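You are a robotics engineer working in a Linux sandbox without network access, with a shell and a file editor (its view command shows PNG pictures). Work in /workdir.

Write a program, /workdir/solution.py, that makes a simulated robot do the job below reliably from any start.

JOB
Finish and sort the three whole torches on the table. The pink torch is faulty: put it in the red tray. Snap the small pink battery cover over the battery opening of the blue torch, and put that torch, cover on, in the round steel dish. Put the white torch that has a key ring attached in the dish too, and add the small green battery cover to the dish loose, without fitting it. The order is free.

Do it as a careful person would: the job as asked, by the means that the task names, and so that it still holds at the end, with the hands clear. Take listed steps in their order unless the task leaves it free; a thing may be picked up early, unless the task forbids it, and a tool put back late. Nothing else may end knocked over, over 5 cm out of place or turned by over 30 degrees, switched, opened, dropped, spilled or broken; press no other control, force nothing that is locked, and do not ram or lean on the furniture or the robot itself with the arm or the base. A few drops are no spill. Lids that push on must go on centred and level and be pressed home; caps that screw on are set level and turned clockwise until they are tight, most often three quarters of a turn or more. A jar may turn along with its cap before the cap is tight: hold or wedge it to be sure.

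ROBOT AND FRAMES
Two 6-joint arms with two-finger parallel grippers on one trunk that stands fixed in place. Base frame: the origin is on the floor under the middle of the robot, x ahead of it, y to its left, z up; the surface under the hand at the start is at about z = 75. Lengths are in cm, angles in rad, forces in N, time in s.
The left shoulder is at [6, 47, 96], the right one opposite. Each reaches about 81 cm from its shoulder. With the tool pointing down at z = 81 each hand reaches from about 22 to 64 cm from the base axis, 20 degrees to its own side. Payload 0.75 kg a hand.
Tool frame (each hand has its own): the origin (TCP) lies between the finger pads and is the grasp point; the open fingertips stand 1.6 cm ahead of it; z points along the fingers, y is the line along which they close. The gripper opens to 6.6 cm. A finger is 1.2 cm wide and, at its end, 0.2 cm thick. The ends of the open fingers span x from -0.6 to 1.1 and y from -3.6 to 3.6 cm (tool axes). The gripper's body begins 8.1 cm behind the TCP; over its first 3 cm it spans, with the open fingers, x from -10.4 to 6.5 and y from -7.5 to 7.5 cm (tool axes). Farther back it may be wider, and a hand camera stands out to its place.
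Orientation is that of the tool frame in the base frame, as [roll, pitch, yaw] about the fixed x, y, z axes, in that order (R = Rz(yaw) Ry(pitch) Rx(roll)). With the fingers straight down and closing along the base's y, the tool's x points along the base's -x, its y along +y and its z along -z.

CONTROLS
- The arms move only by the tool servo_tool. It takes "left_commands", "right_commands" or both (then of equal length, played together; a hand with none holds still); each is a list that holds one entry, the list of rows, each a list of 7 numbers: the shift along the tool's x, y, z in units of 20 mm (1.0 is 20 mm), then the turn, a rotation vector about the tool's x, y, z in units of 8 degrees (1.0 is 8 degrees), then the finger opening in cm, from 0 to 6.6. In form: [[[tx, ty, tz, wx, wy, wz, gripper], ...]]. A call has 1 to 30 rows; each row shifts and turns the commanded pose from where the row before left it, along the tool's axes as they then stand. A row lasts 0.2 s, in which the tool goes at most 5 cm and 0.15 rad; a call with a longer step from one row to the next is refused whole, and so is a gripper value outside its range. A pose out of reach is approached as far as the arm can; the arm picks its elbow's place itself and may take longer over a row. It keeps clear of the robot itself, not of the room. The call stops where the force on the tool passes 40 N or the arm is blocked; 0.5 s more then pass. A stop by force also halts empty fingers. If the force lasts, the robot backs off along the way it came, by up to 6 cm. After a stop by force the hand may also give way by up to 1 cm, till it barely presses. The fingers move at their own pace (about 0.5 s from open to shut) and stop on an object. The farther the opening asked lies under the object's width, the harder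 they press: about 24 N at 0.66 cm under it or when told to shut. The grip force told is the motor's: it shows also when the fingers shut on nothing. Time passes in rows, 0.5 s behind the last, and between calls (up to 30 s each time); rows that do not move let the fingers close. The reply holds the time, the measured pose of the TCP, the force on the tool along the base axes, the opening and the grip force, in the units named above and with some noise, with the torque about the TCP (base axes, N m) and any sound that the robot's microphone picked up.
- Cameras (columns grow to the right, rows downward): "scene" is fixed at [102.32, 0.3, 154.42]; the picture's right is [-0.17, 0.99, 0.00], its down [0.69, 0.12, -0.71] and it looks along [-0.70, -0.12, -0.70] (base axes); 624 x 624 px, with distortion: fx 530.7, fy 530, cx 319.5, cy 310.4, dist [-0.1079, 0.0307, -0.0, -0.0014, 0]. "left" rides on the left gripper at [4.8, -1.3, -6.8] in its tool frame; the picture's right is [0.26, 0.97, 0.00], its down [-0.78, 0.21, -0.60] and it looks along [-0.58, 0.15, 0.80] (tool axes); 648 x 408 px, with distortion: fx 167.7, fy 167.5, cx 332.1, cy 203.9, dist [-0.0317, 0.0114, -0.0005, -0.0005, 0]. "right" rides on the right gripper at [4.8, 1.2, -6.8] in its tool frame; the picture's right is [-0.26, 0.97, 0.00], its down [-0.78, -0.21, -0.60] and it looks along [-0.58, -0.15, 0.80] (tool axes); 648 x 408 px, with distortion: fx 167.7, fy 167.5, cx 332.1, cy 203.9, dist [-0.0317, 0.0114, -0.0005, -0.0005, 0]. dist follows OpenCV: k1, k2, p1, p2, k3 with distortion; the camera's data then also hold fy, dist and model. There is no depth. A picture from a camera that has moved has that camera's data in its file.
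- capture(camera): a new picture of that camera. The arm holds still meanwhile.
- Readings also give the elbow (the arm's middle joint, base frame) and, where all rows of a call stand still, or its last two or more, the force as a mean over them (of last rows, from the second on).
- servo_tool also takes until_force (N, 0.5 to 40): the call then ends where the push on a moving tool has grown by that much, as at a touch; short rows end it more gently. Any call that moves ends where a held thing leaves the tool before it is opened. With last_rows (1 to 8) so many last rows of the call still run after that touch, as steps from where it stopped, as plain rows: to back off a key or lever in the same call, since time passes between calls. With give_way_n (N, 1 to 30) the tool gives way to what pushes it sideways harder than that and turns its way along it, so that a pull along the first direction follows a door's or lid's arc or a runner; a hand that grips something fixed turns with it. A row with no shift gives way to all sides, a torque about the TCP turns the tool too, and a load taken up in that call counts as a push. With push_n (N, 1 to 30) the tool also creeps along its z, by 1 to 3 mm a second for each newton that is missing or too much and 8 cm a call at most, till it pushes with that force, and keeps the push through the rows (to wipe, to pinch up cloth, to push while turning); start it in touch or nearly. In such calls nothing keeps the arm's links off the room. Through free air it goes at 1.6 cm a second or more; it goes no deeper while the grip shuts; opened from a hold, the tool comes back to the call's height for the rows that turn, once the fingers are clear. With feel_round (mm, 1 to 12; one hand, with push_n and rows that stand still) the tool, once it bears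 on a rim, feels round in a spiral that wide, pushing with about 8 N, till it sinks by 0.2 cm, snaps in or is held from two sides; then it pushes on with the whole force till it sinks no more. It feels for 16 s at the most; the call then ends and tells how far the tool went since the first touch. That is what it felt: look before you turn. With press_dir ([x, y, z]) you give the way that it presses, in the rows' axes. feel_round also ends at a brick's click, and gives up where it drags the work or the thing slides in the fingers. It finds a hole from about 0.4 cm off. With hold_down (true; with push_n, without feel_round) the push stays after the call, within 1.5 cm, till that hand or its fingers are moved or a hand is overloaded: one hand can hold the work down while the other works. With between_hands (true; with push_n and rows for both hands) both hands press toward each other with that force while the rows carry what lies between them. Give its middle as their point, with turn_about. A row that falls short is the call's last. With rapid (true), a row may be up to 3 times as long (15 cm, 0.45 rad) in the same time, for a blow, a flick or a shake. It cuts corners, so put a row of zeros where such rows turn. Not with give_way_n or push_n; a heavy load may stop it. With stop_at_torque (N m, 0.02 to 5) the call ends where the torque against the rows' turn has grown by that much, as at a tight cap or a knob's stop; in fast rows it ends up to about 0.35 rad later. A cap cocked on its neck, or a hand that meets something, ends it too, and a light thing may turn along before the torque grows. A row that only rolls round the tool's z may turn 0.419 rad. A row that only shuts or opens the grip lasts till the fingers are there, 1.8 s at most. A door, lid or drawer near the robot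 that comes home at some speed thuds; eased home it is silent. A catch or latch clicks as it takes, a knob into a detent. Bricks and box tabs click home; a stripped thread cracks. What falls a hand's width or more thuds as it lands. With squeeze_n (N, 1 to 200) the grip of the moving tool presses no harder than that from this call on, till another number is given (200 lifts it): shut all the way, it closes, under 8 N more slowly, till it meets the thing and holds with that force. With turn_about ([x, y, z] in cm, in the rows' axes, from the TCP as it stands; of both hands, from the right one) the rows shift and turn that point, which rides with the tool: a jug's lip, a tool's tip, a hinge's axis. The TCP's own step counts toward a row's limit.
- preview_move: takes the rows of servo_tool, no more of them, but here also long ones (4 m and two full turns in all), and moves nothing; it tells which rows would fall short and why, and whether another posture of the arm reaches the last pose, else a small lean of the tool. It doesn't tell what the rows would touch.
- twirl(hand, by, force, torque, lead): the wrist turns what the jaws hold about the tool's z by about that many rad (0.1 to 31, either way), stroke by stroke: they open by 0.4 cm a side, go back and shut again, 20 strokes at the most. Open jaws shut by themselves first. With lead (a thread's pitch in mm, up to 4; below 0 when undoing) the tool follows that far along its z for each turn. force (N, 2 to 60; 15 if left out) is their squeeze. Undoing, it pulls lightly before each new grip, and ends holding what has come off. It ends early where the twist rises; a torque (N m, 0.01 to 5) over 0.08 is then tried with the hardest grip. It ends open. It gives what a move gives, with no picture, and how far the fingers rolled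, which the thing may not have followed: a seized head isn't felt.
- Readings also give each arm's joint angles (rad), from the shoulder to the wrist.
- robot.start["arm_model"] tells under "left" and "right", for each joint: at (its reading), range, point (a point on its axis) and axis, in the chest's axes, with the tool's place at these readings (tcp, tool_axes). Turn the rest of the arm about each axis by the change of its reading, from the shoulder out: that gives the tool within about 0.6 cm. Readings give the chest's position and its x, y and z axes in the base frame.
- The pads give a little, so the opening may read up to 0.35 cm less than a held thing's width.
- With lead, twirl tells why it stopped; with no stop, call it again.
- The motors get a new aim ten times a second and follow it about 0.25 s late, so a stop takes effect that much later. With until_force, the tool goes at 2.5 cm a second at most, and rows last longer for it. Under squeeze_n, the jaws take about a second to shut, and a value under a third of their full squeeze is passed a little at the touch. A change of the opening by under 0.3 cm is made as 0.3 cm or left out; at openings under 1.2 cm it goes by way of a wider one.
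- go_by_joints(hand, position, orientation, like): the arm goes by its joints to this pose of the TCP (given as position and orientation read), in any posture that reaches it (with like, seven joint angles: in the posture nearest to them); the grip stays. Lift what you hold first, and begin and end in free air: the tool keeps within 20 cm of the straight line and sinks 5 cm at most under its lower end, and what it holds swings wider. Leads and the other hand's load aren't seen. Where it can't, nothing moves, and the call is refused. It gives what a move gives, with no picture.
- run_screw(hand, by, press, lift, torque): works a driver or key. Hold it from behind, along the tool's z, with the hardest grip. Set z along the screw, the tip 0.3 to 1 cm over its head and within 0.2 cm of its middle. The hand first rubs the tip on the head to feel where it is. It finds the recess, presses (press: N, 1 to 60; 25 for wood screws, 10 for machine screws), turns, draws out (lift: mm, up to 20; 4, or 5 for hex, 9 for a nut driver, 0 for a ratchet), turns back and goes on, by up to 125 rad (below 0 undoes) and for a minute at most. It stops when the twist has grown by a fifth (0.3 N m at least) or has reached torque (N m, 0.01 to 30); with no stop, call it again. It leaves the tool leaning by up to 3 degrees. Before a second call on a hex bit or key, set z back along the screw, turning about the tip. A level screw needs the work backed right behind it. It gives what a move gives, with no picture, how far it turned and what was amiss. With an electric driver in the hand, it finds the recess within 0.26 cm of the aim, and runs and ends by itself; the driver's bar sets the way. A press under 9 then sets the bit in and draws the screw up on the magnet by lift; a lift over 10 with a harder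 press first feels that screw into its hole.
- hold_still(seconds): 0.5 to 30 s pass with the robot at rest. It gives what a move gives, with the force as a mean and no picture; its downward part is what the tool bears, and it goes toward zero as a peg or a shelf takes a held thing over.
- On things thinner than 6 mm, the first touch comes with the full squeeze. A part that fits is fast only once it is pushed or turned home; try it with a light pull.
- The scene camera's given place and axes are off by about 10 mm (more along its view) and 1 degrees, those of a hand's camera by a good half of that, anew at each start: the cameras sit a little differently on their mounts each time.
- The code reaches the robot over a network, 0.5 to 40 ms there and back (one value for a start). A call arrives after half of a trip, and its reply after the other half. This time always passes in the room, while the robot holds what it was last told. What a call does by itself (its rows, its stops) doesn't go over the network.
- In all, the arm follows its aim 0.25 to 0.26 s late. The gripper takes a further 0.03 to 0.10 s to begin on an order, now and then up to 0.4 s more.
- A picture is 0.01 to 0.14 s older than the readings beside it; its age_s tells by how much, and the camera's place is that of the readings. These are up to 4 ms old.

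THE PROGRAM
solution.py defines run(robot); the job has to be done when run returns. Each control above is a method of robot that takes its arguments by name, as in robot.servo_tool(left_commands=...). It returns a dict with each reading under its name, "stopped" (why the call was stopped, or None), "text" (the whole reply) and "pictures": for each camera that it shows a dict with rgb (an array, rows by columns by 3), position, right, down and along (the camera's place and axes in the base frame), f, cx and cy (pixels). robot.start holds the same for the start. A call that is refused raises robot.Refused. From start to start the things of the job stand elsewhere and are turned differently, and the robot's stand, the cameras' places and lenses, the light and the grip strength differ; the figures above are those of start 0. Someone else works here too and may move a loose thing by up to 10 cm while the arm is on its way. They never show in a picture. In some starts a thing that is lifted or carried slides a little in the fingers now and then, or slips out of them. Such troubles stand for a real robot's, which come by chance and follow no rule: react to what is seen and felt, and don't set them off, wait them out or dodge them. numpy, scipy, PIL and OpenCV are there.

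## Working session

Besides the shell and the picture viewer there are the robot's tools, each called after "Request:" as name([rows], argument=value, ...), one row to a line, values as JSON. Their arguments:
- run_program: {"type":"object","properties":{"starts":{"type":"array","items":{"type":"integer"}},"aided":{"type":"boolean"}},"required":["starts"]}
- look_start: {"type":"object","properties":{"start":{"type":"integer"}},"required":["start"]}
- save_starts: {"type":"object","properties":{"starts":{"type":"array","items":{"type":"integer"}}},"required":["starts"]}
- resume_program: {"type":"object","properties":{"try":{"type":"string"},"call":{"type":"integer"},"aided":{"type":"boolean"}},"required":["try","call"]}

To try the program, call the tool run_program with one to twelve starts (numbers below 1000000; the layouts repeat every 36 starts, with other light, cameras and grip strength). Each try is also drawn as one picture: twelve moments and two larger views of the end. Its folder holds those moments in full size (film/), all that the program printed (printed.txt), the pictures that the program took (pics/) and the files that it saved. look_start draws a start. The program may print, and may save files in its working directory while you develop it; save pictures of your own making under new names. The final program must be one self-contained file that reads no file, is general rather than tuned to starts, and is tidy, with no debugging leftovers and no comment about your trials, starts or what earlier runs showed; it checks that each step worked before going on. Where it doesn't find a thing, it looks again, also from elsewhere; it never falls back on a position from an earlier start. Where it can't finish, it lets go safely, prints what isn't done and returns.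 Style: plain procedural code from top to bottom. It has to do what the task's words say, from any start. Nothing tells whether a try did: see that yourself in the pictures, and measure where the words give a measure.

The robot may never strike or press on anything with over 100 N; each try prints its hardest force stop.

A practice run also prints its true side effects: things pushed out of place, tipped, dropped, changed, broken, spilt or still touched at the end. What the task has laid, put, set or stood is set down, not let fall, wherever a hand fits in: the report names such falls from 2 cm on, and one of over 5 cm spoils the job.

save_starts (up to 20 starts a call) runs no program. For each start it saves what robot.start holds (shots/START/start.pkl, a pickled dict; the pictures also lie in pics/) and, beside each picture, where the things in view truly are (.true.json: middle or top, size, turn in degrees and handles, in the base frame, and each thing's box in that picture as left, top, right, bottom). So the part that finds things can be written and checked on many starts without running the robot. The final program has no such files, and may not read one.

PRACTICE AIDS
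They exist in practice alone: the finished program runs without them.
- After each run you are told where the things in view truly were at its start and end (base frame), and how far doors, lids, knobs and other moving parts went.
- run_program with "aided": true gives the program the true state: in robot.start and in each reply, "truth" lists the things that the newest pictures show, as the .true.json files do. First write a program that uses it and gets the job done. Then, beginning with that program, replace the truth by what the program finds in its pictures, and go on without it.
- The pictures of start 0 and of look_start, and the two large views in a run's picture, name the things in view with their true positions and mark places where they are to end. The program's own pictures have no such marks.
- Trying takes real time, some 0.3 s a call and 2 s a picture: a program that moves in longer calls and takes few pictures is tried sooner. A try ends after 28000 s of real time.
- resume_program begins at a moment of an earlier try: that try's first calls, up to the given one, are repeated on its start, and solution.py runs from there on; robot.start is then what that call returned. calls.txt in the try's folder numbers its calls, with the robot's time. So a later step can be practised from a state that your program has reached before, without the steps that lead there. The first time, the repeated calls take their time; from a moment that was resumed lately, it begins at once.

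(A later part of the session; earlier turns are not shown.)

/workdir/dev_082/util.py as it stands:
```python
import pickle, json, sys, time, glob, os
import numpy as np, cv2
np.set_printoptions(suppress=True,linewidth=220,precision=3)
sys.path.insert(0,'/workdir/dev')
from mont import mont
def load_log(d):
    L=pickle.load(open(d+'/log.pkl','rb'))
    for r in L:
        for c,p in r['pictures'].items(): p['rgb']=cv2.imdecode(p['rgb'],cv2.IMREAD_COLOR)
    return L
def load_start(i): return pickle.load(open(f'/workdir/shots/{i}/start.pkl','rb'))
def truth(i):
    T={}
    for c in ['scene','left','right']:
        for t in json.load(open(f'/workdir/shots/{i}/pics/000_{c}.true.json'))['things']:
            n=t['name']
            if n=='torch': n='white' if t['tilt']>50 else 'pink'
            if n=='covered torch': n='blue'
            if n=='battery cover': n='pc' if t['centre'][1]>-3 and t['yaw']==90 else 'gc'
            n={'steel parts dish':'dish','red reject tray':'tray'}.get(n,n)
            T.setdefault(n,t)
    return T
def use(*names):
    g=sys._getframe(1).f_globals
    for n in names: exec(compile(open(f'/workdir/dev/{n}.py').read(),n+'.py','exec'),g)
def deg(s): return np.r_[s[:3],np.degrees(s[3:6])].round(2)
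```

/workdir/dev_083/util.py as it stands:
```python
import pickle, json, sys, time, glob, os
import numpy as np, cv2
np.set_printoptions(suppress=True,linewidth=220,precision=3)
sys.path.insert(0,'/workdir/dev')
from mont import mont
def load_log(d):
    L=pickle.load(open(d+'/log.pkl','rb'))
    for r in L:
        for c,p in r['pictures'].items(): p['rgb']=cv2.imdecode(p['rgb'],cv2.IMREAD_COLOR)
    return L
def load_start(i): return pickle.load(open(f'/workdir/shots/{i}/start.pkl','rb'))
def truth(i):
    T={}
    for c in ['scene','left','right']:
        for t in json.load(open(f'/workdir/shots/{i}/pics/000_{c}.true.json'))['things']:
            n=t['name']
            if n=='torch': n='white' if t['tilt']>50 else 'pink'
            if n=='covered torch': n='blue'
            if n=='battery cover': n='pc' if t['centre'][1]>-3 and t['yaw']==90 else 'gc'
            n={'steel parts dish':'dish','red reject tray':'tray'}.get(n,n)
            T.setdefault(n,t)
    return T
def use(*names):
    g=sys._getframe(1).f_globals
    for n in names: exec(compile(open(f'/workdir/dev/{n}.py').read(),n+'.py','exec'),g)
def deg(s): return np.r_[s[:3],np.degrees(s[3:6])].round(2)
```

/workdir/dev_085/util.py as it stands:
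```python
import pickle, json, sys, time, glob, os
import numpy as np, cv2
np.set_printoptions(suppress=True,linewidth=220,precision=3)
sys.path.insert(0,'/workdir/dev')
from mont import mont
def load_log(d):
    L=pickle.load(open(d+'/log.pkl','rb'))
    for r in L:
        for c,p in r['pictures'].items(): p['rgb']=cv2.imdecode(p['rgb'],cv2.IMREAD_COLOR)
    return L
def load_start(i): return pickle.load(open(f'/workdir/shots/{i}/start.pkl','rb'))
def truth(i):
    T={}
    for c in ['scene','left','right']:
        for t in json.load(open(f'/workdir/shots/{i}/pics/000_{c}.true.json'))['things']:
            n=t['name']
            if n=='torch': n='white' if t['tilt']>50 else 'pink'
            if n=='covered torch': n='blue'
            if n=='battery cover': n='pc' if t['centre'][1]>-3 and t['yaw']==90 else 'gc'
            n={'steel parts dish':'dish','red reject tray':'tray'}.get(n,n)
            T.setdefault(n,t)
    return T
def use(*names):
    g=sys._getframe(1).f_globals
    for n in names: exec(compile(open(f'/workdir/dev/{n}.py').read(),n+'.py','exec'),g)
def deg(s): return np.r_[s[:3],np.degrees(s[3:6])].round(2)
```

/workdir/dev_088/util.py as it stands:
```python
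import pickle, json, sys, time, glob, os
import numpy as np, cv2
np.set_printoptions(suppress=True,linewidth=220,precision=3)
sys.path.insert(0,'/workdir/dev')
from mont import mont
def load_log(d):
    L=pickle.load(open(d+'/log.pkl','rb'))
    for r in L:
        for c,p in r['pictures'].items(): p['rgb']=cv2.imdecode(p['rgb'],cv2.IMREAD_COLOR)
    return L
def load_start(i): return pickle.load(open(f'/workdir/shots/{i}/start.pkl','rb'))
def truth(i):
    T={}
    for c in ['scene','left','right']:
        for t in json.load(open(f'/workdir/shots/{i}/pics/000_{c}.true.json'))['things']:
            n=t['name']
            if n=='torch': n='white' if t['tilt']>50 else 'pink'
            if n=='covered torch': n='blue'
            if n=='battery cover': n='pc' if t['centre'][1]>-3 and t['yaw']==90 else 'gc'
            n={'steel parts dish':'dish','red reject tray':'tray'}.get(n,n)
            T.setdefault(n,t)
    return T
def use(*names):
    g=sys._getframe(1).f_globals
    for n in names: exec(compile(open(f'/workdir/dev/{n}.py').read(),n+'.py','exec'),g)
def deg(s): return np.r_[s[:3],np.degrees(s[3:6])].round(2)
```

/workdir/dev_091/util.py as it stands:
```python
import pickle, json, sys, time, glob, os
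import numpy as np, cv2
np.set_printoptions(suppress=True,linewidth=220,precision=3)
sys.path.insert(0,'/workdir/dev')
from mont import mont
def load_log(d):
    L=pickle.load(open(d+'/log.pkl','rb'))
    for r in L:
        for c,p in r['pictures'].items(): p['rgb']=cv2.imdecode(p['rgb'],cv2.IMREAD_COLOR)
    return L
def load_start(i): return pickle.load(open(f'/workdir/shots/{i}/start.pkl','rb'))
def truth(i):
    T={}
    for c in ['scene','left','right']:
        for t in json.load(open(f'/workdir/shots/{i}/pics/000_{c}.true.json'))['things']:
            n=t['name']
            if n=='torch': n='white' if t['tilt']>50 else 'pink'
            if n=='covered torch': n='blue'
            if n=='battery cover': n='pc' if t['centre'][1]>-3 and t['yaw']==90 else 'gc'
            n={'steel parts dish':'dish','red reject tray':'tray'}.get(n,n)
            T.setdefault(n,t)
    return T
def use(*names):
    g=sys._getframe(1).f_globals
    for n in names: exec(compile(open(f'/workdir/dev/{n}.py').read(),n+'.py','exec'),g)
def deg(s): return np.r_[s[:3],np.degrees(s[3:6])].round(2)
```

```bash
cd /workdir; cat dev/job.py
```

```text
# ---------------------------------------------------------------- fitting the cover
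# The right hand (the holder) keeps the torch standing on the table and watches; the left one (the placer)
# lays the cover on the opening, lets go of it and presses it home with its shut fingertips.

def cover_is_on(world):
    """The cover snaps as it goes home and pops as it comes off."""
    sounds = [word for line in world["sounds"] for word in line.replace(",", " ").split() if word in ("snap", "pop")]
    return sounds[-1:] == ["snap"]


def work_places(world):
    """Poses in which the torch can stand while one hand holds it and the other fetches and presses the cover."""
    placer = world["arms"][0]
    torch, cover = world["things"]["blue torch"], world["things"]["pink cover"]
    holding, placing = make_grip(torch, STANDING, FROM_TAIL[0]), make_grip(cover, cover["pose"], FROM_SQUARE_END[0])
    holder_points, placer_points = hand_points(holding["opening"]), hand_points(placing["opening"])
    fetching = cKDTree(np.vstack([carry(backed(cover["pose"] @ placing["tool"], back), placer_points)
                                  for back in (0, HOVER)]))

    def working(pose, tree):
        held, pressed = pose @ holding["tool"], frame([-1, 0, -2.5]) @ pose @ SEAT @ placing["tool"]
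        body = np.vstack([carry(pose, TORCH["skin"]), carry(held, holder_points)])
        cost = (pose_cost(placer, pressed, placer_points, tree) + 0.5 * crowding(tree, body, 2.0)
                + crowding(fetching, body, 4.0) + abs(heading(pose) - np.pi / 2)
                + 0.2 * max(pose[1, 3] + 5 - cover["pose"][1, 3], 0))
        return cost, [(placer, pose @ SEAT @ placing["tool"])]

    return table_places(world, torch, STANDING, np.radians([60, 75, 90, 105]), working)


def lens_places(world):
    """Poses in which the torch can stand on its lens and be taken by the holder, or at worst be turned from above."""
    torch = world["things"]["blue torch"]
    return (places_to_take(world, torch, ON_LENS, world["arms"][1], FROM_TAIL[0])
            + table_places(world, torch, ON_LENS, ALL_ROUND, lambda pose, tree: (8, [])))


def take_by_tail(world, holder):
    """Gets the blue torch into the holder's fingers with its opening free. Where the torch lies on its side
    or points the wrong way for that, it is first stood on its lens."""
    torch = world["things"]["blue torch"]
    for _ in range(6):
        if torch["pose"] is None and not find(world, torch):
            return False
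        if is_lying(torch["pose"]) or easiest_arm(world, torch, [holder], FROM_TAIL)[0] > 4:
            arm = bring_in_reach(world, torch, world["arms"], UPENDING,
                                 lambda rest: places_to_take(world, torch, rest, holder, FROM_TAIL[0]))
            if arm is not None and pick(world, arm, torch, UPENDING):
                set_down(world, arm, lens_places(world))
        elif pick(world, holder, torch, FROM_TAIL):
            view = measure_load(world, holder)[0]
            trace(" window", darkness(view, blueness(view), holder["load"]["pose"], [-1, 0, 1.53], [0.6, 0, 1.35]))
            if darkness(view, blueness(view), holder["load"]["pose"], [-1, 0, 1.53], [0.6, 0, 1.35]) > 0.18:
                return True
            holder["load"]["pose"] = holder["load"]["pose"] @ UPSIDE_DOWN        # the opening isn't on this side
            set_down(world, holder, lens_places(world))
    return False


def brace_torch(world, holder):
    """Takes the blue torch by its tail and presses it lightly onto the table at a good place to work."""
    if not (take_by_tail(world, holder)
            and lower_onto(world, holder, place_on_table(world, holder, work_places(world)))):
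        return False
    move(holder, raised(tool_pose(holder), -0.4))
    send(holder, [raised(holder["aim"], -0.4)] * 2)
    return measure_load(world, holder)[1] > 0.6 and still_holds(holder)


def cover_on_torch(holder, guess):
    """The cover's pose in the torch's frame as the holder's camera sees it, or None."""
    view = snap_view(holder)
    view["pose"] = inv(holder["load"]["pose"]) @ holder["mount"]
    pose, share = fit_pose(COVER, guess, view, pinkness, [0.4, 0.4, 0.005, 0.002, 0.002, 0.08], (8, 4, 2, 2))
    trace(" cover", round(share, 2), gap(SEAT, guess), gap(SEAT, pose))
    return pose if share > 0.37 else None


def lay_cover(world, holder, placer):
    """Lowers the held cover onto the opening and lets go of it there; returns its pose on the torch, or None."""
    torch = holder["load"]["thing"]["pose"]
    for height in (1.2, 0.6, 0.25, 0.15, 0.15, 0.15):
        goal = torch @ frame([0, 0, height]) @ SEAT @ inv(placer["load"]["pose"])
        if height > 1:
            settle(placer, goal, 0.1, 2)
            measure_load(world, placer, image=pinkness)
        else:
            creep(placer, goal)
        if not (still_holds(placer) and still_holds(holder)):
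            return None
        believed = inv(torch) @ tool_pose(placer) @ placer["load"]["pose"]
        seen = cover_on_torch(holder, believed)
        if seen is None:
            return None
        placer["drift"][:3] += torch[:3, :3] @ (seen[:3, 3] - believed[:3, 3])
        if height < 0.3 and np.linalg.norm(gap(SEAT, seen)[:2]) < 0.1:
            break
    send(placer, [raised(placer["aim"], -0.15), raised(placer["aim"], -0.3)])
    set_grip(placer, placer["opening"] + 0.6)
    placer["load"] = None
    settle(placer, raised(tool_pose(placer), 1.2), 0.5)
    return cover_on_torch(holder, frame([*seen[:2, 3], SEAT[2, 3]]))


def press_cover(world, holder, placer, seen):
    """Presses the loose cover over the torch's crest, with the fingertips a little apart so that it can't roll
    out from under them. Returns its pose on the torch afterwards, or None."""
    torch, facing = holder["load"]["thing"]["pose"], tool_pose(placer)[:3, :3]
    crest = carry(torch, [SEAT[0, 3] - 0.2, seen[1, 3] / 2, SEAT[2, 3] + COVER_TOP])
    touching = frame(crest - facing @ [-0.5, 0, TIP], facing)
    settle(placer, raised(touching, 0.6))
    set_grip(placer, 0.7)
    creep(placer, raised(touching, 0.15))
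    jacobian = forward(placer["chain"], placer["joints"])[1]
    down = jacobian @ (jacobian[2] / [1, 1, 1, 0.3, 0.3, 0.3])        # the step of the aim that pushes straight down
    down /= -down[2]
    lowest = placer["read"][2, 3] - 0.7
    for _ in range(26):
        through = send(placer, [nudged(placer["aim"], down * depth) for depth in (0.2, 0.4)])
        trace(" press", placer["force"][2], gap(touching, tool_pose(placer))[:3], holder["read"][:3, 3])
        if cover_is_on(world) or not through or placer["force"][2] > 26 or placer["read"][2, 3] < lowest:
            break
        if placer["force"][2] > 9:
            lowest = max(lowest, placer["read"][2, 3] - 0.25)
    settle(placer, raised(tool_pose(placer), 1.5), 0.5)
    return cover_on_torch(holder, seen)


def retake_cover(holder, placer, load, seen):
    """Takes the loose cover off the torch in the grip that laid it there; tells whether it is held."""
    tool = holder["load"]["thing"]["pose"] @ seen @ inv(load["pose"])
    set_grip(placer, load["width"] + 1)
    settle(placer, raised(tool, 0.8))
    creep(placer, tool)
    set_grip(placer, 0, load["thing"]["squeeze"])
    placer["load"] = load
    settle(placer, raised(tool_pose(placer), 1.2), 0.5)
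    return still_holds(placer)


def seat_cover(world, holder, placer):
    """Lays the held cover on the torch and presses it, anew while it lies askew or doesn't snap. One that has
    left the fingers early but caught in the opening is pressed as it lies."""
    load = placer["load"]
    for tries_left in (2, 1, 0):
        seen = lay_cover(world, holder, placer)
        if seen is not None and not cover_is_on(world):
            off = np.abs(gap(SEAT, seen) - [0.09, 0, 0, 0, 0, 0])
            if np.all(off[[0, 1, 5]] < [0.25, 0.17, 0.2]) or not tries_left:
                seen = press_cover(world, holder, placer, seen)
        if cover_is_on(world) or seen is None or not tries_left or not retake_cover(holder, placer, load, seen):
            break
    for _ in range(3):
        if cover_is_on(world) or placer["load"] or not still_holds(holder):
            return
        seen = cover_on_torch(holder, raised(SEAT, 0.15))
        if seen is None:
            return
        press_cover(world, holder, placer, seen)


def turn_over(world, cover):
    """Stands a cover that lies hollow side up on one end, a little past upright, and lets it tip over."""
    arm = bring_in_reach(world, cover, world["arms"], OVERTURNING,
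                         lambda rest: places_to_take(world, cover, rest, world["arms"][0], OVERTURNING[0]))
    if arm is not None and pick(world, arm, cover, OVERTURNING):
        if not is_hollow_up(cover["pose"]):
            return put_back(world, arm)
        set_down(world, arm, [place for rest in TIPPING for place in table_places(world, cover, rest, ALL_ROUND)])
        cover["pose"] = None


def ready_cover(world, placer):
    """Sees to it that the pink cover lies dome up where the placer can take it; tells whether it does."""
    cover = world["things"]["pink cover"]
    for _ in range(4):
        arm = bring_in_reach(world, cover, world["arms"], BY_THE_EDGES, lambda rest: table_places(world, cover, rest))
        if arm is None:
            return False
        if come_close(world, arm, cover, BY_THE_EDGES):
            withdraw(arm)
            if not is_hollow_up(cover["pose"]):
                arm = bring_in_reach(world, cover, [placer], FROM_SQUARE_END,
                                     lambda rest: places_to_take(world, cover, rest, placer, FROM_SQUARE_END[0]))
                return arm is not None
            turn_over(world, cover)
    return False


def fit_cover(world):
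    """One try at snapping the pink cover on. If it works, the holder is left with the torch in its fingers."""
    placer, holder = world["arms"]
    torch, cover = world["things"]["blue torch"], world["things"]["pink cover"]
    torch["shape"] = OPEN_TORCH
    if (ready_cover(world, placer) and brace_torch(world, holder)
            and pick(world, placer, cover, FROM_SQUARE_END) and not is_hollow_up(cover["pose"])
            and carry_over(placer, torch["pose"] @ frame([4, 0, 1.8]) @ SEAT @ inv(placer["load"]["pose"]))):
        measure_load(world, placer, image=pinkness)
        save(world, "ahead")  # trace
        seat_cover(world, holder, placer)
        cover["pose"] = None
    put_back(world, placer)
    park(placer)
    if cover_is_on(world):
        torch["shape"] = TORCH
    elif still_holds(holder) and carry_over(holder, frame([0, -15, 0]) @ tool_pose(holder)):
        if cover["pose"] is None:
            accept(cover, sightings(world, scene_view(world), cover), 0.06)
        set_down(world, holder, lens_places(world))


# ---------------------------------------------------------------- the job

def deliver(world, thing, vessel, aside):
    """One try at bringing a thing into a vessel; tells whether it was let go there."""
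    if vessel["pose"] is None and not find(world, vessel):
        return False
    arm = next((arm for arm in world["arms"] if arm["load"]), None)
    if arm is None:
        reaches = [np.linalg.norm(vessel["pose"][:2, 3] - shoulder(arm)) for arm in world["arms"]]
        arms = [arm for arm, reach in zip(world["arms"], reaches) if reach <= max(min(reaches), 65)]
        styles = BY_THE_EDGES if thing["flat"] else BY_THE_HEAD
        arm = bring_in_reach(world, thing, arms, styles, lambda rest: table_places(world, thing, rest))
        if arm is None or not pick(world, arm, thing, styles):
            return False
    return put_in(world, arm, vessel, aside)


def take_stock(world):
    """Frees and parks the hands, and looks anew for each thing whose place has changed in the scene picture."""
    for arm in world["arms"]:
        put_back(world, arm)
        park(arm)
    before, world["view"] = world["view"], scene_view(world)
    world.setdefault("first view", world["view"])
    for thing in world["things"].values():
        known = thing["pose"] is not None
        fitted = thing["name"] == "pink cover" and cover_is_on(world)
        if fitted or known and not has_changed(before, world["view"], thing):
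            continue
        if accept(thing, sightings(world, world["view"], thing)):
            if thing["vessel"] and not is_within(thing, thing["vessel"]):
                thing["vessel"] = None
        elif not (thing["vessel"] or known and "rim share" in thing and stands_there(world["view"], thing)):
            thing["pose"] = None


def sort_thing(world, thing, vessel, aside):
    """One try at a thing. It counts as in its vessel once it shows there, or something new there and it nowhere."""
    needs_cover = thing["name"] == "blue torch"
    if needs_cover and not cover_is_on(world):
        fit_cover(world)
    ready = not needs_cover or cover_is_on(world)
    let_go_there = ready and deliver(world, thing, vessel, aside)
    before, left_at, thing["pose"] = world["view"], thing["pose"], None
    take_stock(world)
    if ready and thing["origin"] is not None and (vessel["pose"] is not None or find(world, vessel)):
        something_new = has_changed(before, world["view"], vessel)
        if thing["pose"] is None and not (let_go_there and something_new):
            find(world, thing, 0 if something_new else 0.06)
        if thing["pose"] is None and something_new:
            thing["pose"], thing["vessel"] = left_at if let_go_there else vessel["pose"], vessel
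        elif is_within(thing, vessel):
            thing["vessel"] = vessel
    trace("SORTED", thing["name"], let_go_there, bool(thing["vessel"]))
    save(world, "after%d" % len(LOG))  # trace


def run(robot):
    """Gives each thing three tries, and comes back twice to whatever is left undone."""
    sounds = []
    world = {"robot": robot, "sounds": sounds, "things": make_things(), "view": None,
             "arms": [make_arm(robot, side, sounds) for side in ("left", "right")]}
    survey(world)
    take_stock(world)
    things = world["things"]
    goals = [(things["pink torch"], things["tray"], 0), (things["green cover"], things["dish"], 0),
             (things["white torch"], things["dish"], 1.8), (things["blue torch"], things["dish"], -2.0)]
    goals = [goal for goal in goals if goal[0]["name"] not in SKIP]  # trace
    for _ in range(3):
        for thing, vessel, aside in goals:
            for _ in range(3):
                if not thing["vessel"] or thing is things["blue torch"] and not cover_is_on(world):
                    thing["vessel"] = None
                    sort_thing(world, thing, vessel, aside)
    if not cover_is_on(world):
        print("Not done: the pink cover is not on the blue torch.")
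    for thing, vessel, _ in goals:
        if not thing["vessel"]:
            print(f"Not done: the {thing['name']} is not in the {vessel['name']}.")
```

```bash
cd /workdir; cat dev/act.py
```

```text
# ---------------------------------------------------------------- finding, taking and setting down

def is_look_alike(world, view, thing, pose, merit):
    """Whether a sighting is rather another thing of the job, something that lay there while the thing was
    known to be elsewhere, or something that has twice been ruled out."""
    for other in world["things"].values():
        if other is not thing and other["pose"] is not None and "flat" in other and "flat" in thing:
            if other["length"] >= thing["length"] and distance(other["pose"], pose) < 2.2:
                return other["colour"] == thing["colour"] or thing["colour"] == "white"
    if view.get("fixed") and thing["origin"] is not None and distance(thing["origin"], pose) > 4:
        if not has_changed(world["first view"], view, dict(thing, pose=pose)):
            return True
    return sum(distance(place, pose) < 2 and merit < most + 0.08 for most, place in thing["misses"]) >= 2


def sightings(world, view, thing, middle=(46, -5), reach=(29, 49)):
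    """The merits and poses of what may be the thing in a picture."""
    found = search(view, thing, middle, reach)
    trace("  sight", thing["name"], *[(round(merit, 2), pose if k == 0 else pose[:2, 3]) for k, (merit, pose) in enumerate(found)])
    return [(merit, pose) for merit, pose in found if not is_look_alike(world, view, thing, pose, merit)]


def accept(thing, found, leeway=0.0):
    """Takes the best of these sightings for the thing and rules out much poorer ones elsewhere, if it is good
    enough; tells whether it is."""
    merit, pose = max(found, key=lambda pair: pair[0], default=(0, None))
    if merit <= thing["merit"] - leeway:
        return False
    thing["pose"] = pose
    thing["misses"] += 2 * [other for other in found if other[0] < merit - 0.08 and distance(other[1], pose) > 2.5]
    return True


def find(world, thing, leeway=0.06):
    """Looks for a thing till it shows clearly: with the scene camera, then, if both hands are free, with each from
    several places. In the end a poorer sighting will do, the more so for a cover that a rim may half hide."""
    free = [arm for arm in world["arms"] if not arm["load"]]
    for arm in free:
        park(arm)
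    views = [scene_view(world)]
    found = sightings(world, views[0], thing)
    for arm in free if len(free) == 2 else ():
        side = 1 if arm["side"] == "left" else -1
        for x, y, lean in ((30, 26, 0), (46, 22, 0), (48, 20, 0.4), (48, 4, 0.4), (46, 4, 0), (30, 6, 0)):
            if all(merit <= thing["merit"] for merit, _ in found):
                move(arm, hand([x, y * side, 98], -0.5 * side, (lean, 0)))
                views.append(look(world, arm))
                found += sightings(world, views[-1], thing, (x + 5 + 10 * lean, (y - 3) * side), 17)
        park(arm)
    if accept(thing, found, leeway):
        return True
    rims = [other["pose"][:2, 3] for other in world["things"].values()
            if "rim share" in other and other["pose"] is not None]
    if thing.get("flat") and accept(thing, [pair for view in views for middle in rims
                                            for pair in sightings(world, view, thing, middle, 9)], 0.16):
        return True
    thing["pose"], thing["misses"] = None, [miss for miss in thing["misses"] if miss[0] < 1]
    return False


def rule_out(thing):
    """Forgets a thing's pose, and counts that place against later sightings."""
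    thing["misses"].append((1, thing["pose"]))
    thing["pose"] = None


def confirm(world, arm, thing):
    """Measures a thing from close above; tells whether it is where it was thought to be."""
    view = look(world, arm)
    if is_on_lens(thing["pose"]):
        pose, merit = refit(view, thing, thing["pose"])
        found = merit > 0.42
    else:
        rests = [rest_of(thing, thing["pose"])] if thing["flat"] else thing["rests"]
        merit, pose = identify(view, dict(thing, rests=rests), thing["pose"][:2, 3], 0.5 * thing["length"])
        found = merit > 0.6
    trace("confirm", thing["name"], round(merit, 2), view["located"], pose)
    if found:
        thing["pose"] = pose
    else:
        rule_out(thing)
    return found


def withdraw(arm):
    """Backs the open fingers away from where they are."""
    now = tool_pose(arm)
    if not move(arm, backed(now, 4), raised(backed(now, 6), 3)):
        move(arm, raised(tool_pose(arm), 8))


def let_go(arm, room=0.9):
    """Opens the fingers by so much and backs them away."""
    set_grip(arm, arm["opening"] + room)
    arm["load"] = None
    withdraw(arm)


def still_holds(arm):
    """Whether the load is still between the fingers; if not, the hand is cleared and the thing counts as lost."""
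    load = arm["load"]
    if load and arm["opening"] > 0.55 * load["width"]:
        load["thing"]["pose"] = tool_pose(arm) @ load["pose"]
        return True
    if load:
        trace("lost", load["thing"]["name"], arm["opening"])
        load["thing"]["pose"] = None
        let_go(arm, 1.2)
    return False


def make_way(world, arm):
    """Parks the other hand, unless it holds something."""
    for other in world["arms"]:
        if other is not arm and not other["load"]:
            park(other)


def come_close(world, arm, thing, styles):
    """Brings the open fingers to just short of a thing in the best of the styles, looking at it again and again
    on the way. Returns that grip, or None."""
    make_way(world, arm)
    grip = None
    for glance in range(3):
        begun, grip = grip, best_grip(arm, thing, styles, obstacles(world, thing))[1]
        if grip is None:
            if begun:                               # seen from close by, the thing can't be had that way
                thing["fumbles"].append((arm["side"], begun["style"]))
            else:
                rule_out(thing)
            return None
        arm["grip"], hover = grip["opening"], backed(thing["pose"] @ grip["tool"], HOVER)
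        if glance and np.linalg.norm(gap(tool_pose(arm), hover) * [1, 1, 1, 10, 10, 10]) < 2.5:
            break
        if not move(arm, hover):
            return fumble(arm, thing, grip)
        if not confirm(world, arm, thing):
            return None
    trace("pick", arm["side"], thing["name"], str(grip["style"]), round(grip["width"], 2))
    for back, least in ((3.5, 0.4), (0.9 if thing["flat"] else 0.4, 0.2)):
        through = settle(arm, backed(thing["pose"] @ grip["tool"], back), moves=2)
        view = look(world, arm)
        pose, share = refit(view, thing, thing["pose"])
        trace(" near", through, view["located"], round(share, 2), pose)
        pose = pose if share > 0.45 else thing["pose"]
        if not through or share < least or distance(pose, thing["pose"]) > 0.8:
            return fumble(arm, thing, grip)
        thing["pose"] = pose
    if thing["flat"]:
        rest = HOLLOW_UP if hollowness(view, pose) > 0.12 else DOME_UP
        trace(" hollow", round(hollowness(view, pose), 3))
        if rest is not grip["rest"]:
            thing["pose"] = refit(view, thing, on_table(*pose[:2, 3], heading(pose)) @ rest)[0]
            grip = make_grip(thing, thing["pose"], grip["style"])
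            trace(" other side", thing["pose"])
    return grip


def fumble(arm, thing, grip):
    """Gives up a grip that went wrong; the thing has to be looked for anew."""
    thing["pose"] = None
    thing["fumbles"].append((arm["side"], grip["style"]))
    set_grip(arm, grip["opening"])
    withdraw(arm)


def bearing_down(arm, tool):
    """The pose to aim at for the fingertips to bear lightly at a tool pose; the shorter the arm, the stiffer it is."""
    return raised(tool, -0.45 * min(np.linalg.norm(tool[:2, 3] - shoulder(arm)) / 36, 1) ** 2)


def take_hold(arm, thing, grip):
    """Goes the last bit and shuts the fingers, which squares the thing up between them. For a cover the
    fingertips bear on the table, so as to get below its curve. Tells whether the thing is held."""
    tool = thing["pose"] @ grip["tool"]
    if thing["flat"]:
        through = settle(arm, raised(tool, 0.4), moves=2) and move(arm, bearing_down(arm, tool))
    else:
        through = settle(arm, tool, 0.1)
    trace(" at", gap(tool_pose(arm), tool), arm["force"])
    slip = gap(inv(grip["tool"]), inv(tool_pose(arm)) @ thing["pose"]) * [1, 0, 1, 0, 1, 0]
    if through:
        set_grip(arm, 0, thing["squeeze"])
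    for _ in range(6):
        if through and thing["flat"] and arm["opening"] > grip["width"] + 0.1:      # held back by the table's friction
            trace(" held back", arm["opening"], arm["force"])
            send(arm, [raised(arm["aim"], 0.2)] * 6)
    trace(" shut", arm["opening"], round(grip["width"], 2), slip)
    if not through or abs(arm["opening"] + 0.15 - grip["width"]) > 0.15 + 0.25 * grip["width"]:
        fumble(arm, thing, grip)
        return False
    arm["load"] = dict(grip, thing=thing, pose=nudged(inv(grip["tool"]), slip), source=thing["pose"])
    thing["fumbles"], thing["origin"] = [], thing["pose"] if thing["origin"] is None else thing["origin"]
    return True


def pick(world, arm, thing, styles):
    """Takes a thing in the best of these styles; tells whether it is held."""
    grip = come_close(world, arm, thing, styles)
    return grip is not None and take_hold(arm, thing, grip)


def measure_load(world, arm, image=None):
    """Looks, and finds how the load has slid, pivoted and rolled between the pads.
    Returns the picture, posed in the tool's frame, and the share of the load's outline found in it."""
    load, view = arm["load"], dict(look(world, arm), pose=arm["mount"])
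    axis = load["pose"][:3, 0] * [1, 0, 1] / np.linalg.norm(load["pose"][::2, 0])
    jaws = frame(load["pose"][:3, 3], np.column_stack([axis, [0, 1, 0], np.cross(axis, [0, 1, 0])]))
    shape, flat = load["thing"]["shape"], load["thing"]["flat"]
    roll = 0.15 if shape is OPEN_TORCH and load["rest"] is STANDING else 0.002
    pose, share = fit_pose(shape, inv(jaws) @ load["pose"], dict(view, pose=inv(jaws) @ arm["mount"]),
                           image or load["thing"]["image"],
                           [0.4, 0.03, 0.05 if flat else 0.25, roll, 0.02 if flat else 0.15, 0.004], (10, 5, 3, 2, 2))
    trace(" load", view["located"], round(share, 2), gap(np.eye(4), load["tool"] @ jaws @ pose))
    if share > 0.45:
        load["pose"] = jaws @ pose
    return view, share


def carry_over(arm, goal):
    """Lifts the load and carries it to above a tool pose; tells whether it got there in the fingers."""
    level = TABLE + arm["load"]["thing"]["carry"]
    lifted = [raised(pose, max(level - lowest_point(arm["load"], pose), 0)) for pose in (tool_pose(arm), goal)]
    through = move(arm, *lifted)
    return still_holds(arm) and through


def lower_onto(world, arm, pose):
    """Carries the load to a pose on the table and keeps hold of it; tells whether it got there."""
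    if pose is None or not carry_over(arm, pose @ inv(arm["load"]["pose"])):
        return False
    for height in (1.0, 0.05):
        measure_load(world, arm)
        settle(arm, raised(pose @ inv(arm["load"]["pose"]), height), 0.1)
        if not still_holds(arm):
            return False
    return True


def set_down(world, arm, places):
    """Sets the load down at the best of some places, or else right below; tells whether that went as planned."""
    load = arm["load"]
    pose = place_on_table(world, arm, places)
    trace("set down", load["thing"]["name"], pose)
    planned = lower_onto(world, arm, pose)
    if arm["load"]:
        if not planned:
            move(arm, raised(tool_pose(arm), TABLE + 0.3 - lowest_point(load, tool_pose(arm))))
            load["thing"]["pose"] = None
        move(arm, raised(tool_pose(arm), -0.2))
        relax(arm)
        let_go(arm, 2.2)
    if planned and load["rest"] is STANDING and not is_on_lens(pose):
        load["thing"]["pose"] = None                # a torch doesn't keep its balance on its narrow side
    load["thing"]["misses"] = []
    return planned


def put_back(world, arm):
    """Frees a hand, if possible where it took its load."""
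    if still_holds(arm):
        load = arm["load"]
        set_down(world, arm, [(-5, [], load["source"])] + table_places(world, load["thing"], load["rest"]))


def easiest_arm(world, thing, arms, styles):
    """The cost of taking a thing where it is, and the arm that does it best."""
    tree = obstacles(world, thing)
    return min(((best_grip(arm, thing, styles, tree)[0], arm) for arm in arms), key=lambda pair: pair[0])


def draw_clear(world, cover):
    """Draws a cover away from a wall that leaves no room for a finger, or from the robot's body, with the
    fingertips pressed on its back. Tells whether that was the trouble."""
    tree, middle = obstacles(world, cover), cover["pose"][:3, 3]
    walls = [(tree.data[tree.query(middle + [0, 0, 2])[1], :2], 5), ([TRUNK_EDGE[0], middle[1]], 10.5),
             *((shoulder(arm), COLUMN + 12) for arm in world["arms"])]
    length, away = max(((room - np.linalg.norm(middle[:2] - wall), np.r_[middle[:2] - wall, 0])
                        for wall, room in walls), key=lambda pair: pair[0])
    away, points, options = away / np.linalg.norm(away), hand_points(0.7), []
    for arm, swing, lean in product(world["arms"], (0, np.pi), (0, 0.3, 0.6)):
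        tip = middle + (-0.5 if lean else 0.2) * away + [0, 0, COVER_TOP]          # leaning tips bear on one edge
        tool = backed(hand(tip, np.arctan2(away[1], away[0]) + swing, -lean * away[:2]), TIP)
        cost, needs = approach(arm, tool, points, tree)
        options.append((cost + pose_cost(arm, frame(length * away) @ tool, points, tree) + 10 * lean, needs))
    best = cheapest(options)
    if length < 1.5 or best is None:
        return False
    arm, tool = best[1][0]
    trace("draw", arm["side"], round(best[0], 1), round(length, 1), tool, away)
    make_way(world, arm)
    arm["grip"], cover["pose"] = 0.7, None
    for back in (HOVER, 3.5, 0.8):
        if not settle(arm, backed(tool, back), moves=2):
            break
        look(world, arm)
    else:
        move(arm, tool, bearing_down(arm, tool), bearing_down(arm, frame(length * away) @ tool), step=0.5)
        trace(" drawn", gap(tool, tool_pose(arm)), arm["force"])
    withdraw(arm)
    return True


def bring_in_reach(world, thing, arms, styles, places):
    """Sees to it that one of these arms can take a thing in one of these styles: where that is awkward, it is
    first moved to the best of places(its way of resting). Returns that arm, or None."""
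    any_style = BY_THE_EDGES if thing["flat"] else BY_THE_HEAD
    for moved in range(4):
        if thing["pose"] is None and not find(world, thing):
            return None
        cost, arm = easiest_arm(world, thing, arms, styles)
        helping_cost, helper = easiest_arm(world, thing, world["arms"], any_style)
        trace("reach", thing["name"], round(cost, 1), round(helping_cost, 1))
        if thing["flat"] and helping_cost > 4 and moved < 2 and draw_clear(world, thing):
            continue
        if cost < min(helping_cost + 4 * (moved + 1), OUT_OF_REACH):
            return arm
        if not (pick(world, helper, thing, any_style) and set_down(world, helper, places(helper["load"]["rest"]))):
            return None
    return None


def put_in(world, arm, vessel, aside):
    """Sets the load down in a vessel, which is looked at again just before; tells whether it was let go there.
    A vessel in doubt is looked for anew, and trusted if it is found at the same place."""
    for _ in range(4):
        if vessel["pose"] is None and not find(world, vessel):
            return False
        goal = place_in_vessel(world, arm, vessel, aside)
        trace("put in", arm["load"]["thing"]["name"], goal)
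        if goal is None or not carry_over(arm, goal):
            return False
        if (stands_there(look(world, arm), vessel) or stands_there(scene_view(world), vessel)
                or vessel["doubted"] is not None and distance(vessel["doubted"], vessel["pose"]) < 0.7):
            vessel["doubted"] = None
            break
        vessel["doubted"], vessel["pose"] = vessel["pose"], None
        if not carry_over(arm, frame([*(MIDDLE - goal[:2, 3]), 0]) @ goal):
            return False
    else:
        return False
    move(arm, raised(goal, 3.8), raised(goal, 2.7))
    look(world, arm)
    lag = 0
    for height in (2.7, 2.1, 1.5, 1.0, 0.5, 0):
        move(arm, raised(goal, height))
        trace(" down", height, gap(tool_pose(arm), raised(goal, height)), arm["force"], arm["opening"])
        last_lag, lag = lag, tool_pose(arm)[2, 3] - goal[2, 3] - height
        if 0.2 < last_lag < lag - 0.25:             # the load has landed on something
            break
    if lag > 0.3:
        relax(arm)
    if not still_holds(arm):
        return False
    let_go(arm)
    return True
```

```bash
cd /workdir; cat dev/find.py dev/see.py; W=200 tmp/t.sh 091_start2046 0 200 | head -120
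```

```text
# ---------------------------------------------------------------- finding things

def silhouette(shape, pose, eye, level, cell, half):
    """How a shape looks from the eye, drawn on a level in a grid of that cell size round the shape's origin."""
    image = np.zeros((2 * half + 1,) * 2, np.uint8)
    for shade, points in shape["parts"]:
        outward = carry(pose, points) - eye
        flat = (eye + outward * ((level - eye[2]) / outward[:, 2:]))[:, :2] - pose[:2, 3]
        hull = cv2.convexHull(np.int32((flat[:, ::-1] / cell + half) * 16))
        cv2.fillConvexPoly(image, hull, int(255 * shade), cv2.LINE_8, 4)
    return image.astype(np.float32) / 255


def match_silhouettes(view, thing, middle, reach):
    """How well the thing's colour and silhouette match within reach (cm) of a place.
    Returns a grid of places, and the scores by way of resting, yaw and place."""
    masks, colour, cell = colour_masks(view), thing["colour"], thing["cell"]
    level, half = TABLE + thing["level"], int(0.5 * thing["length"] / cell) + 10
    count = np.int32(np.multiply(reach, [1, 1]) / cell) + half
    grid = level_grid(np.array(middle[:2]) - count * cell, 2 * count + 1, cell, level)
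    pixels = project(view, grid)
    seen = np.float32(inside(view, pixels))
    own = sample(masks[colour], pixels) * seen
    image = own + sample(masks["burnt"], pixels) * seen if colour in ("blue", "pink") else own
    spot = (int(thing["length"] / 2 / cell),) * 2
    tinted = cv2.blur(own, spot) > 0.12 * cv2.blur(image, spot)
    disc = cv2.getStructuringElement(cv2.MORPH_ELLIPSE, (9, 9))
    scores = []
    for rest in thing["rests"]:
        for yaw in thing["yaws"]:
            pose = on_table(*middle[:2], yaw) @ rest
            drawn = silhouette(thing["shape"], pose, view["pose"][:3, 3], level, cell, half)
            near = cv2.dilate(np.float32(drawn > 0), disc)
            near /= near.sum()
            drawn -= (drawn * near).sum()
            mean, square, product = (cv2.filter2D(source, -1, kernel) for source, kernel in
                                     ((image, near), (image ** 2, near), (image, drawn * near)))
            spread = np.sqrt((np.maximum(square - mean ** 2, 0) + 0.01) * (drawn ** 2 * near).sum())
            scores.append((tinted * product / spread)[half:-half, half:-half])
    grid = grid[half:-half, half:-half, :2]
    return grid, np.reshape(scores, (len(thing["rests"]), len(thing["yaws"]), *grid.shape[:2]))


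def identify(view, thing, place, reach=1.5):
    """The merit (0 to 1) and the pose of the thing near a place, either end first and resting in any of its ways.
    Which side of a lying torch is up shows by the dark slot in its flank, and a cover's round end by its screw hole.
    A torch on its lens looks much the same from behind, and is taken to face the right hand."""
    grid, scores = match_silhouettes(view, thing, place, reach)
    yaws, found = thing["yaws"], []
    best_yaw = yaws[scores.max((0, 2, 3)).argmax()]
    for rest, by_yaw in zip(thing["rests"], scores):
        for end in (0, np.pi):
            options = by_yaw * (np.cos(yaws - best_yaw - end) > 0.8)[:, None, None]
            k, i, j = np.unravel_index(options.argmax(), options.shape)
            if options[k, i, j] > max(scores.max() - 0.15, 0):
                pose, share = refit(view, thing, on_table(*grid[i, j], yaws[k]) @ rest)
                found.append(((options[k, i, j] + share) / 2, pose))
    merit, pose = max(found, key=lambda pair: pair[0], default=(0, None))
    if merit and is_lying(pose):
        side, red = np.sign(pose[2, 1]), view["rgb"][..., 0].astype(np.float32)
        if darkness(view, red, pose, [-1.1, 0.8 * side, -0.55], [-1.1, 0.8 * side, 0.7]) < 0:
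            pose = refit(view, thing, on_table(*pose[:2, 3], heading(pose)) @ LYING[int(side > 0)])[0]
    elif merit and is_on_lens(pose) and pose[1, 2] > 0:
        pose = pose @ UPSIDE_DOWN
    elif merit and thing.get("flat") and not view.get("fixed"):
        holes = dips(cover_patch(view, pose, (1.9, 0.15), 0.25)).max(1)
        if holes[-16:-4].max() > holes[4:16].max() + 0.05:
            pose = refit(view, thing, nudged(pose, [0, 0, 0, 0, 0, np.pi]))[0]
    return merit, pose


def darkness(view, image, pose, here, there):
    """By what share one spot of a torch is darker than another."""
    spots = np.array([here, there])[:, None] + np.outer(np.linspace(-0.4, 0.4, 7), [1, 0, 0])
    first, second = sample(image, project(view, carry(pose, spots))).mean(1)
    return 1 - first / (second + 1)


def cover_patch(view, pose, reach, level):
    """How light a cover is on a fine grid, which reaches so far along it (rows) and across it from its middle."""
    grid = level_grid(np.negative(reach), np.int32(np.round(np.multiply(reach, 40))) + 1, 0.05, level)
    pixels = project(view, carry(on_table(*pose[:2, 3], heading(pose)), grid))
    return sample(view["rgb"][..., 1].astype(np.float32) + 1, pixels)


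def dips(profile):
    """By what share each value lies below the highest ones both before and after it."""
    return 1 - profile / np.minimum(np.maximum.accumulate(profile), np.maximum.accumulate(profile[::-1])[::-1])


def hollowness(view, pose):
    """By what share a cover is darker inside than along both its edges, as it is when it lies hollow side up."""
    return dips(cover_patch(view, pose, (0.8, 0.8), 0.35).mean(0))[8:-8].max()


def has_changed(before, view, thing):
    """Whether two pictures of the scene camera differ where a thing is, in a patch of a third of a cover or more."""
    grid = level_grid((-6, -6), (61, 61), 0.2, 0)
    near = np.linalg.norm(grid, axis=-1) < min(0.5 * thing["length"], 5.7)
    pixels = project(view, grid + [*thing["pose"][:2, 3], TABLE + thing["level"]])
    first, second = (sample(cv2.blur(picture["rgb"].astype(np.float32), (3, 3)), pixels) for picture in (before, view))
    trace("  changed", thing["name"], round((np.abs(first - second).max(-1) > 25)[near].sum() * 0.2 ** 2, 1))
    return (np.abs(first - second).max(-1) > 25)[near].sum() * 0.2 ** 2 > 1.4


def refit(view, thing, pose):
    """A thing's pose on the table brought onto its outline, and the share of the outline that was found."""
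    size = view["lens"][0, 0] / np.linalg.norm(view["pose"][:3, 3] - pose[:3, 3])
    tilt = 0.002 if thing.get("flat") else 0.02
    return fit_pose(thing["shape"], pose, view, thing["image"], [1, 1, 1.5 * tilt, tilt, tilt, 0.3],
                    (max(0.5 * size, 3), 3, 2, 2))


def stands_there(view, vessel):
    """Whether a picture shows enough of a vessel's rim where the vessel is believed to be."""
    pose, share = refit(view, vessel, vessel["pose"])
    trace("  stands", vessel["name"], round(share, 2), gap(vessel["pose"], pose)[:2])
    return share > vessel["rim share"] and distance(pose, vessel["pose"]) < 0.7


def search(view, thing, middle, reach):
    """The likeliest poses of the thing within reach of a place, with their merits, best first."""
    grid, scores = match_silhouettes(view, thing, middle, reach)
    best, found = scores.max((0, 1)), []
    least = max(best.max() - 0.25, 0.45)
    while best.max() > least and len(found) < 4:
        place = grid[np.unravel_index(best.argmax(), best.shape)]
        best[np.linalg.norm(grid - place, axis=-1) < 0.7 * thing["length"]] = 0
        found.append(identify(view, thing, place))
    return sorted((pair for pair in found if pair[0] > 0.55), key=lambda pair: -pair[0])


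# ---------------------------------------------------------------- looking with a hand

def snap_view(arm):
    """A picture from the hand's camera, posed as the arm believes."""
    view = make_view(arm["robot"].capture(camera=arm["side"])["pictures"][arm["side"]])
    arm["read"] = view["given"] @ inv(arm["given mount"])
    solved = solve_joints(arm["chain"], arm["read"], arm["joints"])
    arm["joints"] = arm["joints"] if solved is None else solved
    view["given"], view["pose"] = arm["read"] @ arm["mount"], tool_pose(arm) @ arm["mount"]
    return view


def look(world, arm):
    """A picture located on the table's print, which also tells where the tool truly is."""
    view = snap_view(arm)
    believed = view["pose"]
    nearest = sorted(world["map"][1:], key=lambda other: np.linalg.norm(other["pose"][:2, 3] - believed[:2, 3]))[:1]
    fits = [(25, believed)]
    for reach in (1.5, 4.5):
        view["pose"] = believed
        fits.append((locate(view, world["map"][:1] + nearest, reach), view["pose"]))
        if fits[-1][0] > 90:
            break
    view["pose"] = max(fits, key=lambda fit: fit[0])[1]
    view["located"] = [fit[0] for fit in fits[1:]]  # trace
    arm["drift"] = gap(arm["read"], view["pose"] @ inv(arm["mount"]))
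    return view


def parking(arm, swing=0.0, rise=0.0):
    """The pose in which a hand waits, or that pose swung outward round the shoulder and raised."""
    side = np.sign(shoulder(arm)[1])
    return on_table(*shoulder(arm), side * swing) @ hand([22, -10 * side, 25 + rise], 0)


def is_at(arm, pose):
    return np.linalg.norm(gap(tool_pose(arm), pose)[:3]) < 4


def park(arm):
    """Takes a hand up and aside."""
    if not is_at(arm, parking(arm)):
        now = tool_pose(arm)
        clear = raised(now, max(TABLE + 14 - now[2, 3], 0.1))
        if not move(arm, clear, parking(arm)):
            move(arm, parking(arm))


def hiding(arm, pose, eye):
    """How many patches of the table's middle an arm hides from an eye, with its tool at a pose."""
    joints = np.array(forward(arm["chain"], joints_for(arm, pose))[2][1:])
    body = np.vstack([*np.linspace(joints[:-1], joints[1:], 20), carry(pose, hand_points(WIDE))])
    shadow = on_level(frame(eye), body - eye, TABLE)[:, :2]
    return len(np.unique(shadow[np.all(np.abs(shadow - [47, -2]) < [24, 41], axis=1)] // 4, axis=0))


def scene_view(world):
    """A picture from the scene camera, for which a parked hand steps out of the way if need be."""
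    parked = [arm for arm in world["arms"] if is_at(arm, parking(arm))]
    for arm in parked:
        place = min((parking(arm, swing, rise) for swing, rise in product((0, 0.45, 0.9, 1.4), (0, 14))),
                    key=lambda pose: hiding(arm, pose, world["map"][0]["pose"][:3, 3]) // 3)
        if not is_at(arm, place):
            move(arm, place)
    view = make_view(world["robot"].capture(camera="scene")["pictures"]["scene"])
    for arm in parked:
        park(arm)
    return dict(view, pose=world["map"][0]["pose"], fixed=True)


def calibrate(arm):
    """Finds the camera's place on the gripper from the fingers, held up against the wall."""
    side = 1 if arm["side"] == "left" else -1
    fits = []
    for lean in ([0.85, -0.52 * side], [1.05, -0.3 * side], [0.7, -0.8 * side]):
        move(arm, hand([48, 20 * side, 103], -0.55 * side, lean))
        shots = []
        for opening in (2.5, WIDE):
            set_grip(arm, opening)
            shots.append((snap_view(arm), arm["opening"]))
        fits.append(fit_mount(shots, arm["given mount"]))
        trace("calibrate", arm["side"], round(fits[-1][1], 2))
        if fits[-1][1] > 0.6:
            break
    arm["mount"] = max(fits, key=lambda fit: fit[1])[0]


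def survey(world):
    """Calibrates both hands, and ties pictures from them and from the scene camera into one map."""
    scene = make_view(world["robot"].start["pictures"]["scene"])
    views = [scene]
    for arm, side in zip(world["arms"], (1, -1)):
        move(arm, hand([30, 24 * side, 102], 0))
    for arm, side in zip(world["arms"], (1, -1)):
        calibrate(arm)
        for x, y, z in ((46, 16, 95), (32, 8, 92), (32, 30, 95)):
            move(arm, hand([x, y * side, z], -0.5 * side))
            view = snap_view(arm)
            if locate(view, [scene], 6) >= 30:
                views.append(view)
        park(arm)
    adjust(views, [(2.0, 0.015)] + [(0.4, 0.08)] * (len(views) - 1))
    world["map"] = views
26 map 7
27   sight dish 0.83 <[ 43.95 -17.17  75.  ] [ -1.   0. -12.]>
27   sight pink torch 0.87 <[47.85  2.34 76.5 ] [  -0.    8. -123.]>
27   sight white torch 0.85 <[ 64.59 -22.67  76.2 ] [-97.   0. -69.]> 0.56 [ 52.02 -50.69]
27   sight blue torch 0.77 <[21.66 -3.12 76.5 ] [  -0.    7. -103.]>
27   sight pink cover 0.92 <[34.97  9.87 75.  ] [-0. -0. 90.]>
27   sight green cover 0.9 <[ 38.45 -31.31  75.  ] [-0. -0. 17.]>
30   sight tray 0.82 <[37.68 38.04 74.99] [-1. -0. 18.]>
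31 reach pink torch 1.2 0.8
34 confirm pink torch 0.89 [205] <[47.95  2.39 76.48] [   1.    8. -122.]>
34 pick left pink torch (180, 15, 15, 2.2750000000000004) 2.67
44  shut 2.4 2.67 [-0.05  0.   -0.19  0.    0.3   0.  ]
44 put in pink torch <[39.56 37.32 77.9 ] [164.  14. 161.]>
86 SORTED pink torch True False
141 SORTED pink torch False False
196 SORTED pink torch False False
196 reach green cover 0.3 0.3
198 confirm green cover 0.89 [247] <[ 38.61 -31.21  75.  ] [  -0.   -0. -164.]>
198 pick right green cover (0, 0, 0, -0.2) 1.27
```

```bash
cd /workdir; awk '$1>=44 && $1<=145' runs/091_start2046/trace.txt | cut -c1-220 | head -100; ls runs/091_start2046 runs/091_start2046/film | head -60; cat tmp/v.py
```

```text
44  shut 2.4 2.67 [-0.05  0.   -0.19  0.    0.3   0.  ]
44 put in pink torch <[39.56 37.32 77.9 ] [164.  14. 161.]>
47   stands tray 0.52 [0.1  0.06]
50  down 2.7 [-0.2   0.08 -0.04 -0.    0.3  -0.1 ] [ 6.9 -3.3 -1.9] 2.4
51  down 2.1 [ 0.06 -0.    0.06  0.1   0.1  -0.1 ] [-4.   2.2 -3.6] 2.4
52  down 1.5 [-0.12  0.01 -0.08  0.    0.2  -0.3 ] [-0.1  1.3 -3.1] 2.4
53  down 1.0 [-0.17  0.09 -0.03  0.    0.2   0.  ] [-2.8  2.6 -0.6] 2.4
54  down 0.5 [-0.13  0.07 -0.16  0.1   0.2   0.2 ] [ 0.3 -0.2 -1. ] 2.4
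55  down 0 [ 0.06  0.03 -0.    0.2  -0.3   0.  ] [-3.7  1.4 -1. ] 2.4
59   changed dish 0.0
59   changed tray 0.0
59   sight pink torch
59   changed white torch 0.0
59   changed blue torch 0.0
59   changed pink cover 0.0
59   changed green cover 0.0
59   changed tray 0.0
60   sight pink torch
62   sight pink torch
64   sight pink torch
66   sight pink torch
68   sight pink torch
69   sight pink torch
71   sight pink torch
75   sight pink torch
77   sight pink torch
79   sight pink torch
81   sight pink torch
82   sight pink torch
84   sight pink torch
86 SORTED pink torch True False
87   sight pink torch
89   sight pink torch
91   sight pink torch
93   sight pink torch
95   sight pink torch
96   sight pink torch
98   sight pink torch
102   sight pink torch
104   sight pink torch
106   sight pink torch
108   sight pink torch
109   sight pink torch
111   sight pink torch
114   changed dish 0.0
114   changed tray 0.0
114   sight pink torch
114   changed white torch 0.0
114   changed blue torch 0.0
114   changed pink cover 0.0
114   changed green cover 0.0
114   changed tray 0.0
115   sight pink torch
117   sight pink torch
119   sight pink torch
121   sight pink torch
123   sight pink torch
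124   sight pink torch
126   sight pink torch
130   sight pink torch
132   sight pink torch
134   sight pink torch
136   sight pink torch
137   sight pink torch
139   sight pink torch
141 SORTED pink torch False False
142   sight pink torch
144   sight pink torch
runs/091_start2046:
after142.pkl
after197.pkl
after224.pkl
after251.pkl
after409.pkl
after464.pkl
after519.pkl
after574.pkl
after629.pkl
after684.pkl
after739.pkl
after87.pkl
ahead.pkl
calls.txt
film
film.png
log.pkl
pics
printed.txt
solution.py
trace.txt
views.pkl

runs/091_start2046/film:
00_0s.png
01_98s.png
02_234s.png
03_419s.png
04_626s.png
05_835s.png
06_1060s.png
07_1280s.png
08_1359s.png
09_1435s.png
10_1656s.png
11_1804s.png
import sys,glob; sys.path.insert(0,'/workdir/dev')
from util import *
# usage: v.py rundir cols call[:x0,y0,w] ...   (call index as in trace)
d=glob.glob('runs/'+sys.argv[1]+'*')[0]; L=pickle.load(open(d+'/log.pkl','rb')); ims=[]
for a in sys.argv[3:]:
    n,*c=a.split(':'); r=L[int(n)]
    for cam,p in r['pictures'].items():
        i=cv2.imdecode(p['rgb'],cv2.IMREAD_COLOR)[...,::-1].copy()
        if c:
            x,y,w=map(int,c[0].split(',')); i=cv2.copyMakeBorder(i,400,400,400,400,0)[y+400-w//2:y+400+w//2,x+400-w//2:x+400+w//2]; i=cv2.resize(i,(420,420),interpolation=cv2.INTER_CUBIC)
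        cv2.putText(i,f'{n} {cam}',(2,14),0,0.5,(0,255,255),1); ims.append(i)
mont(ims,int(sys.argv[2]))
```

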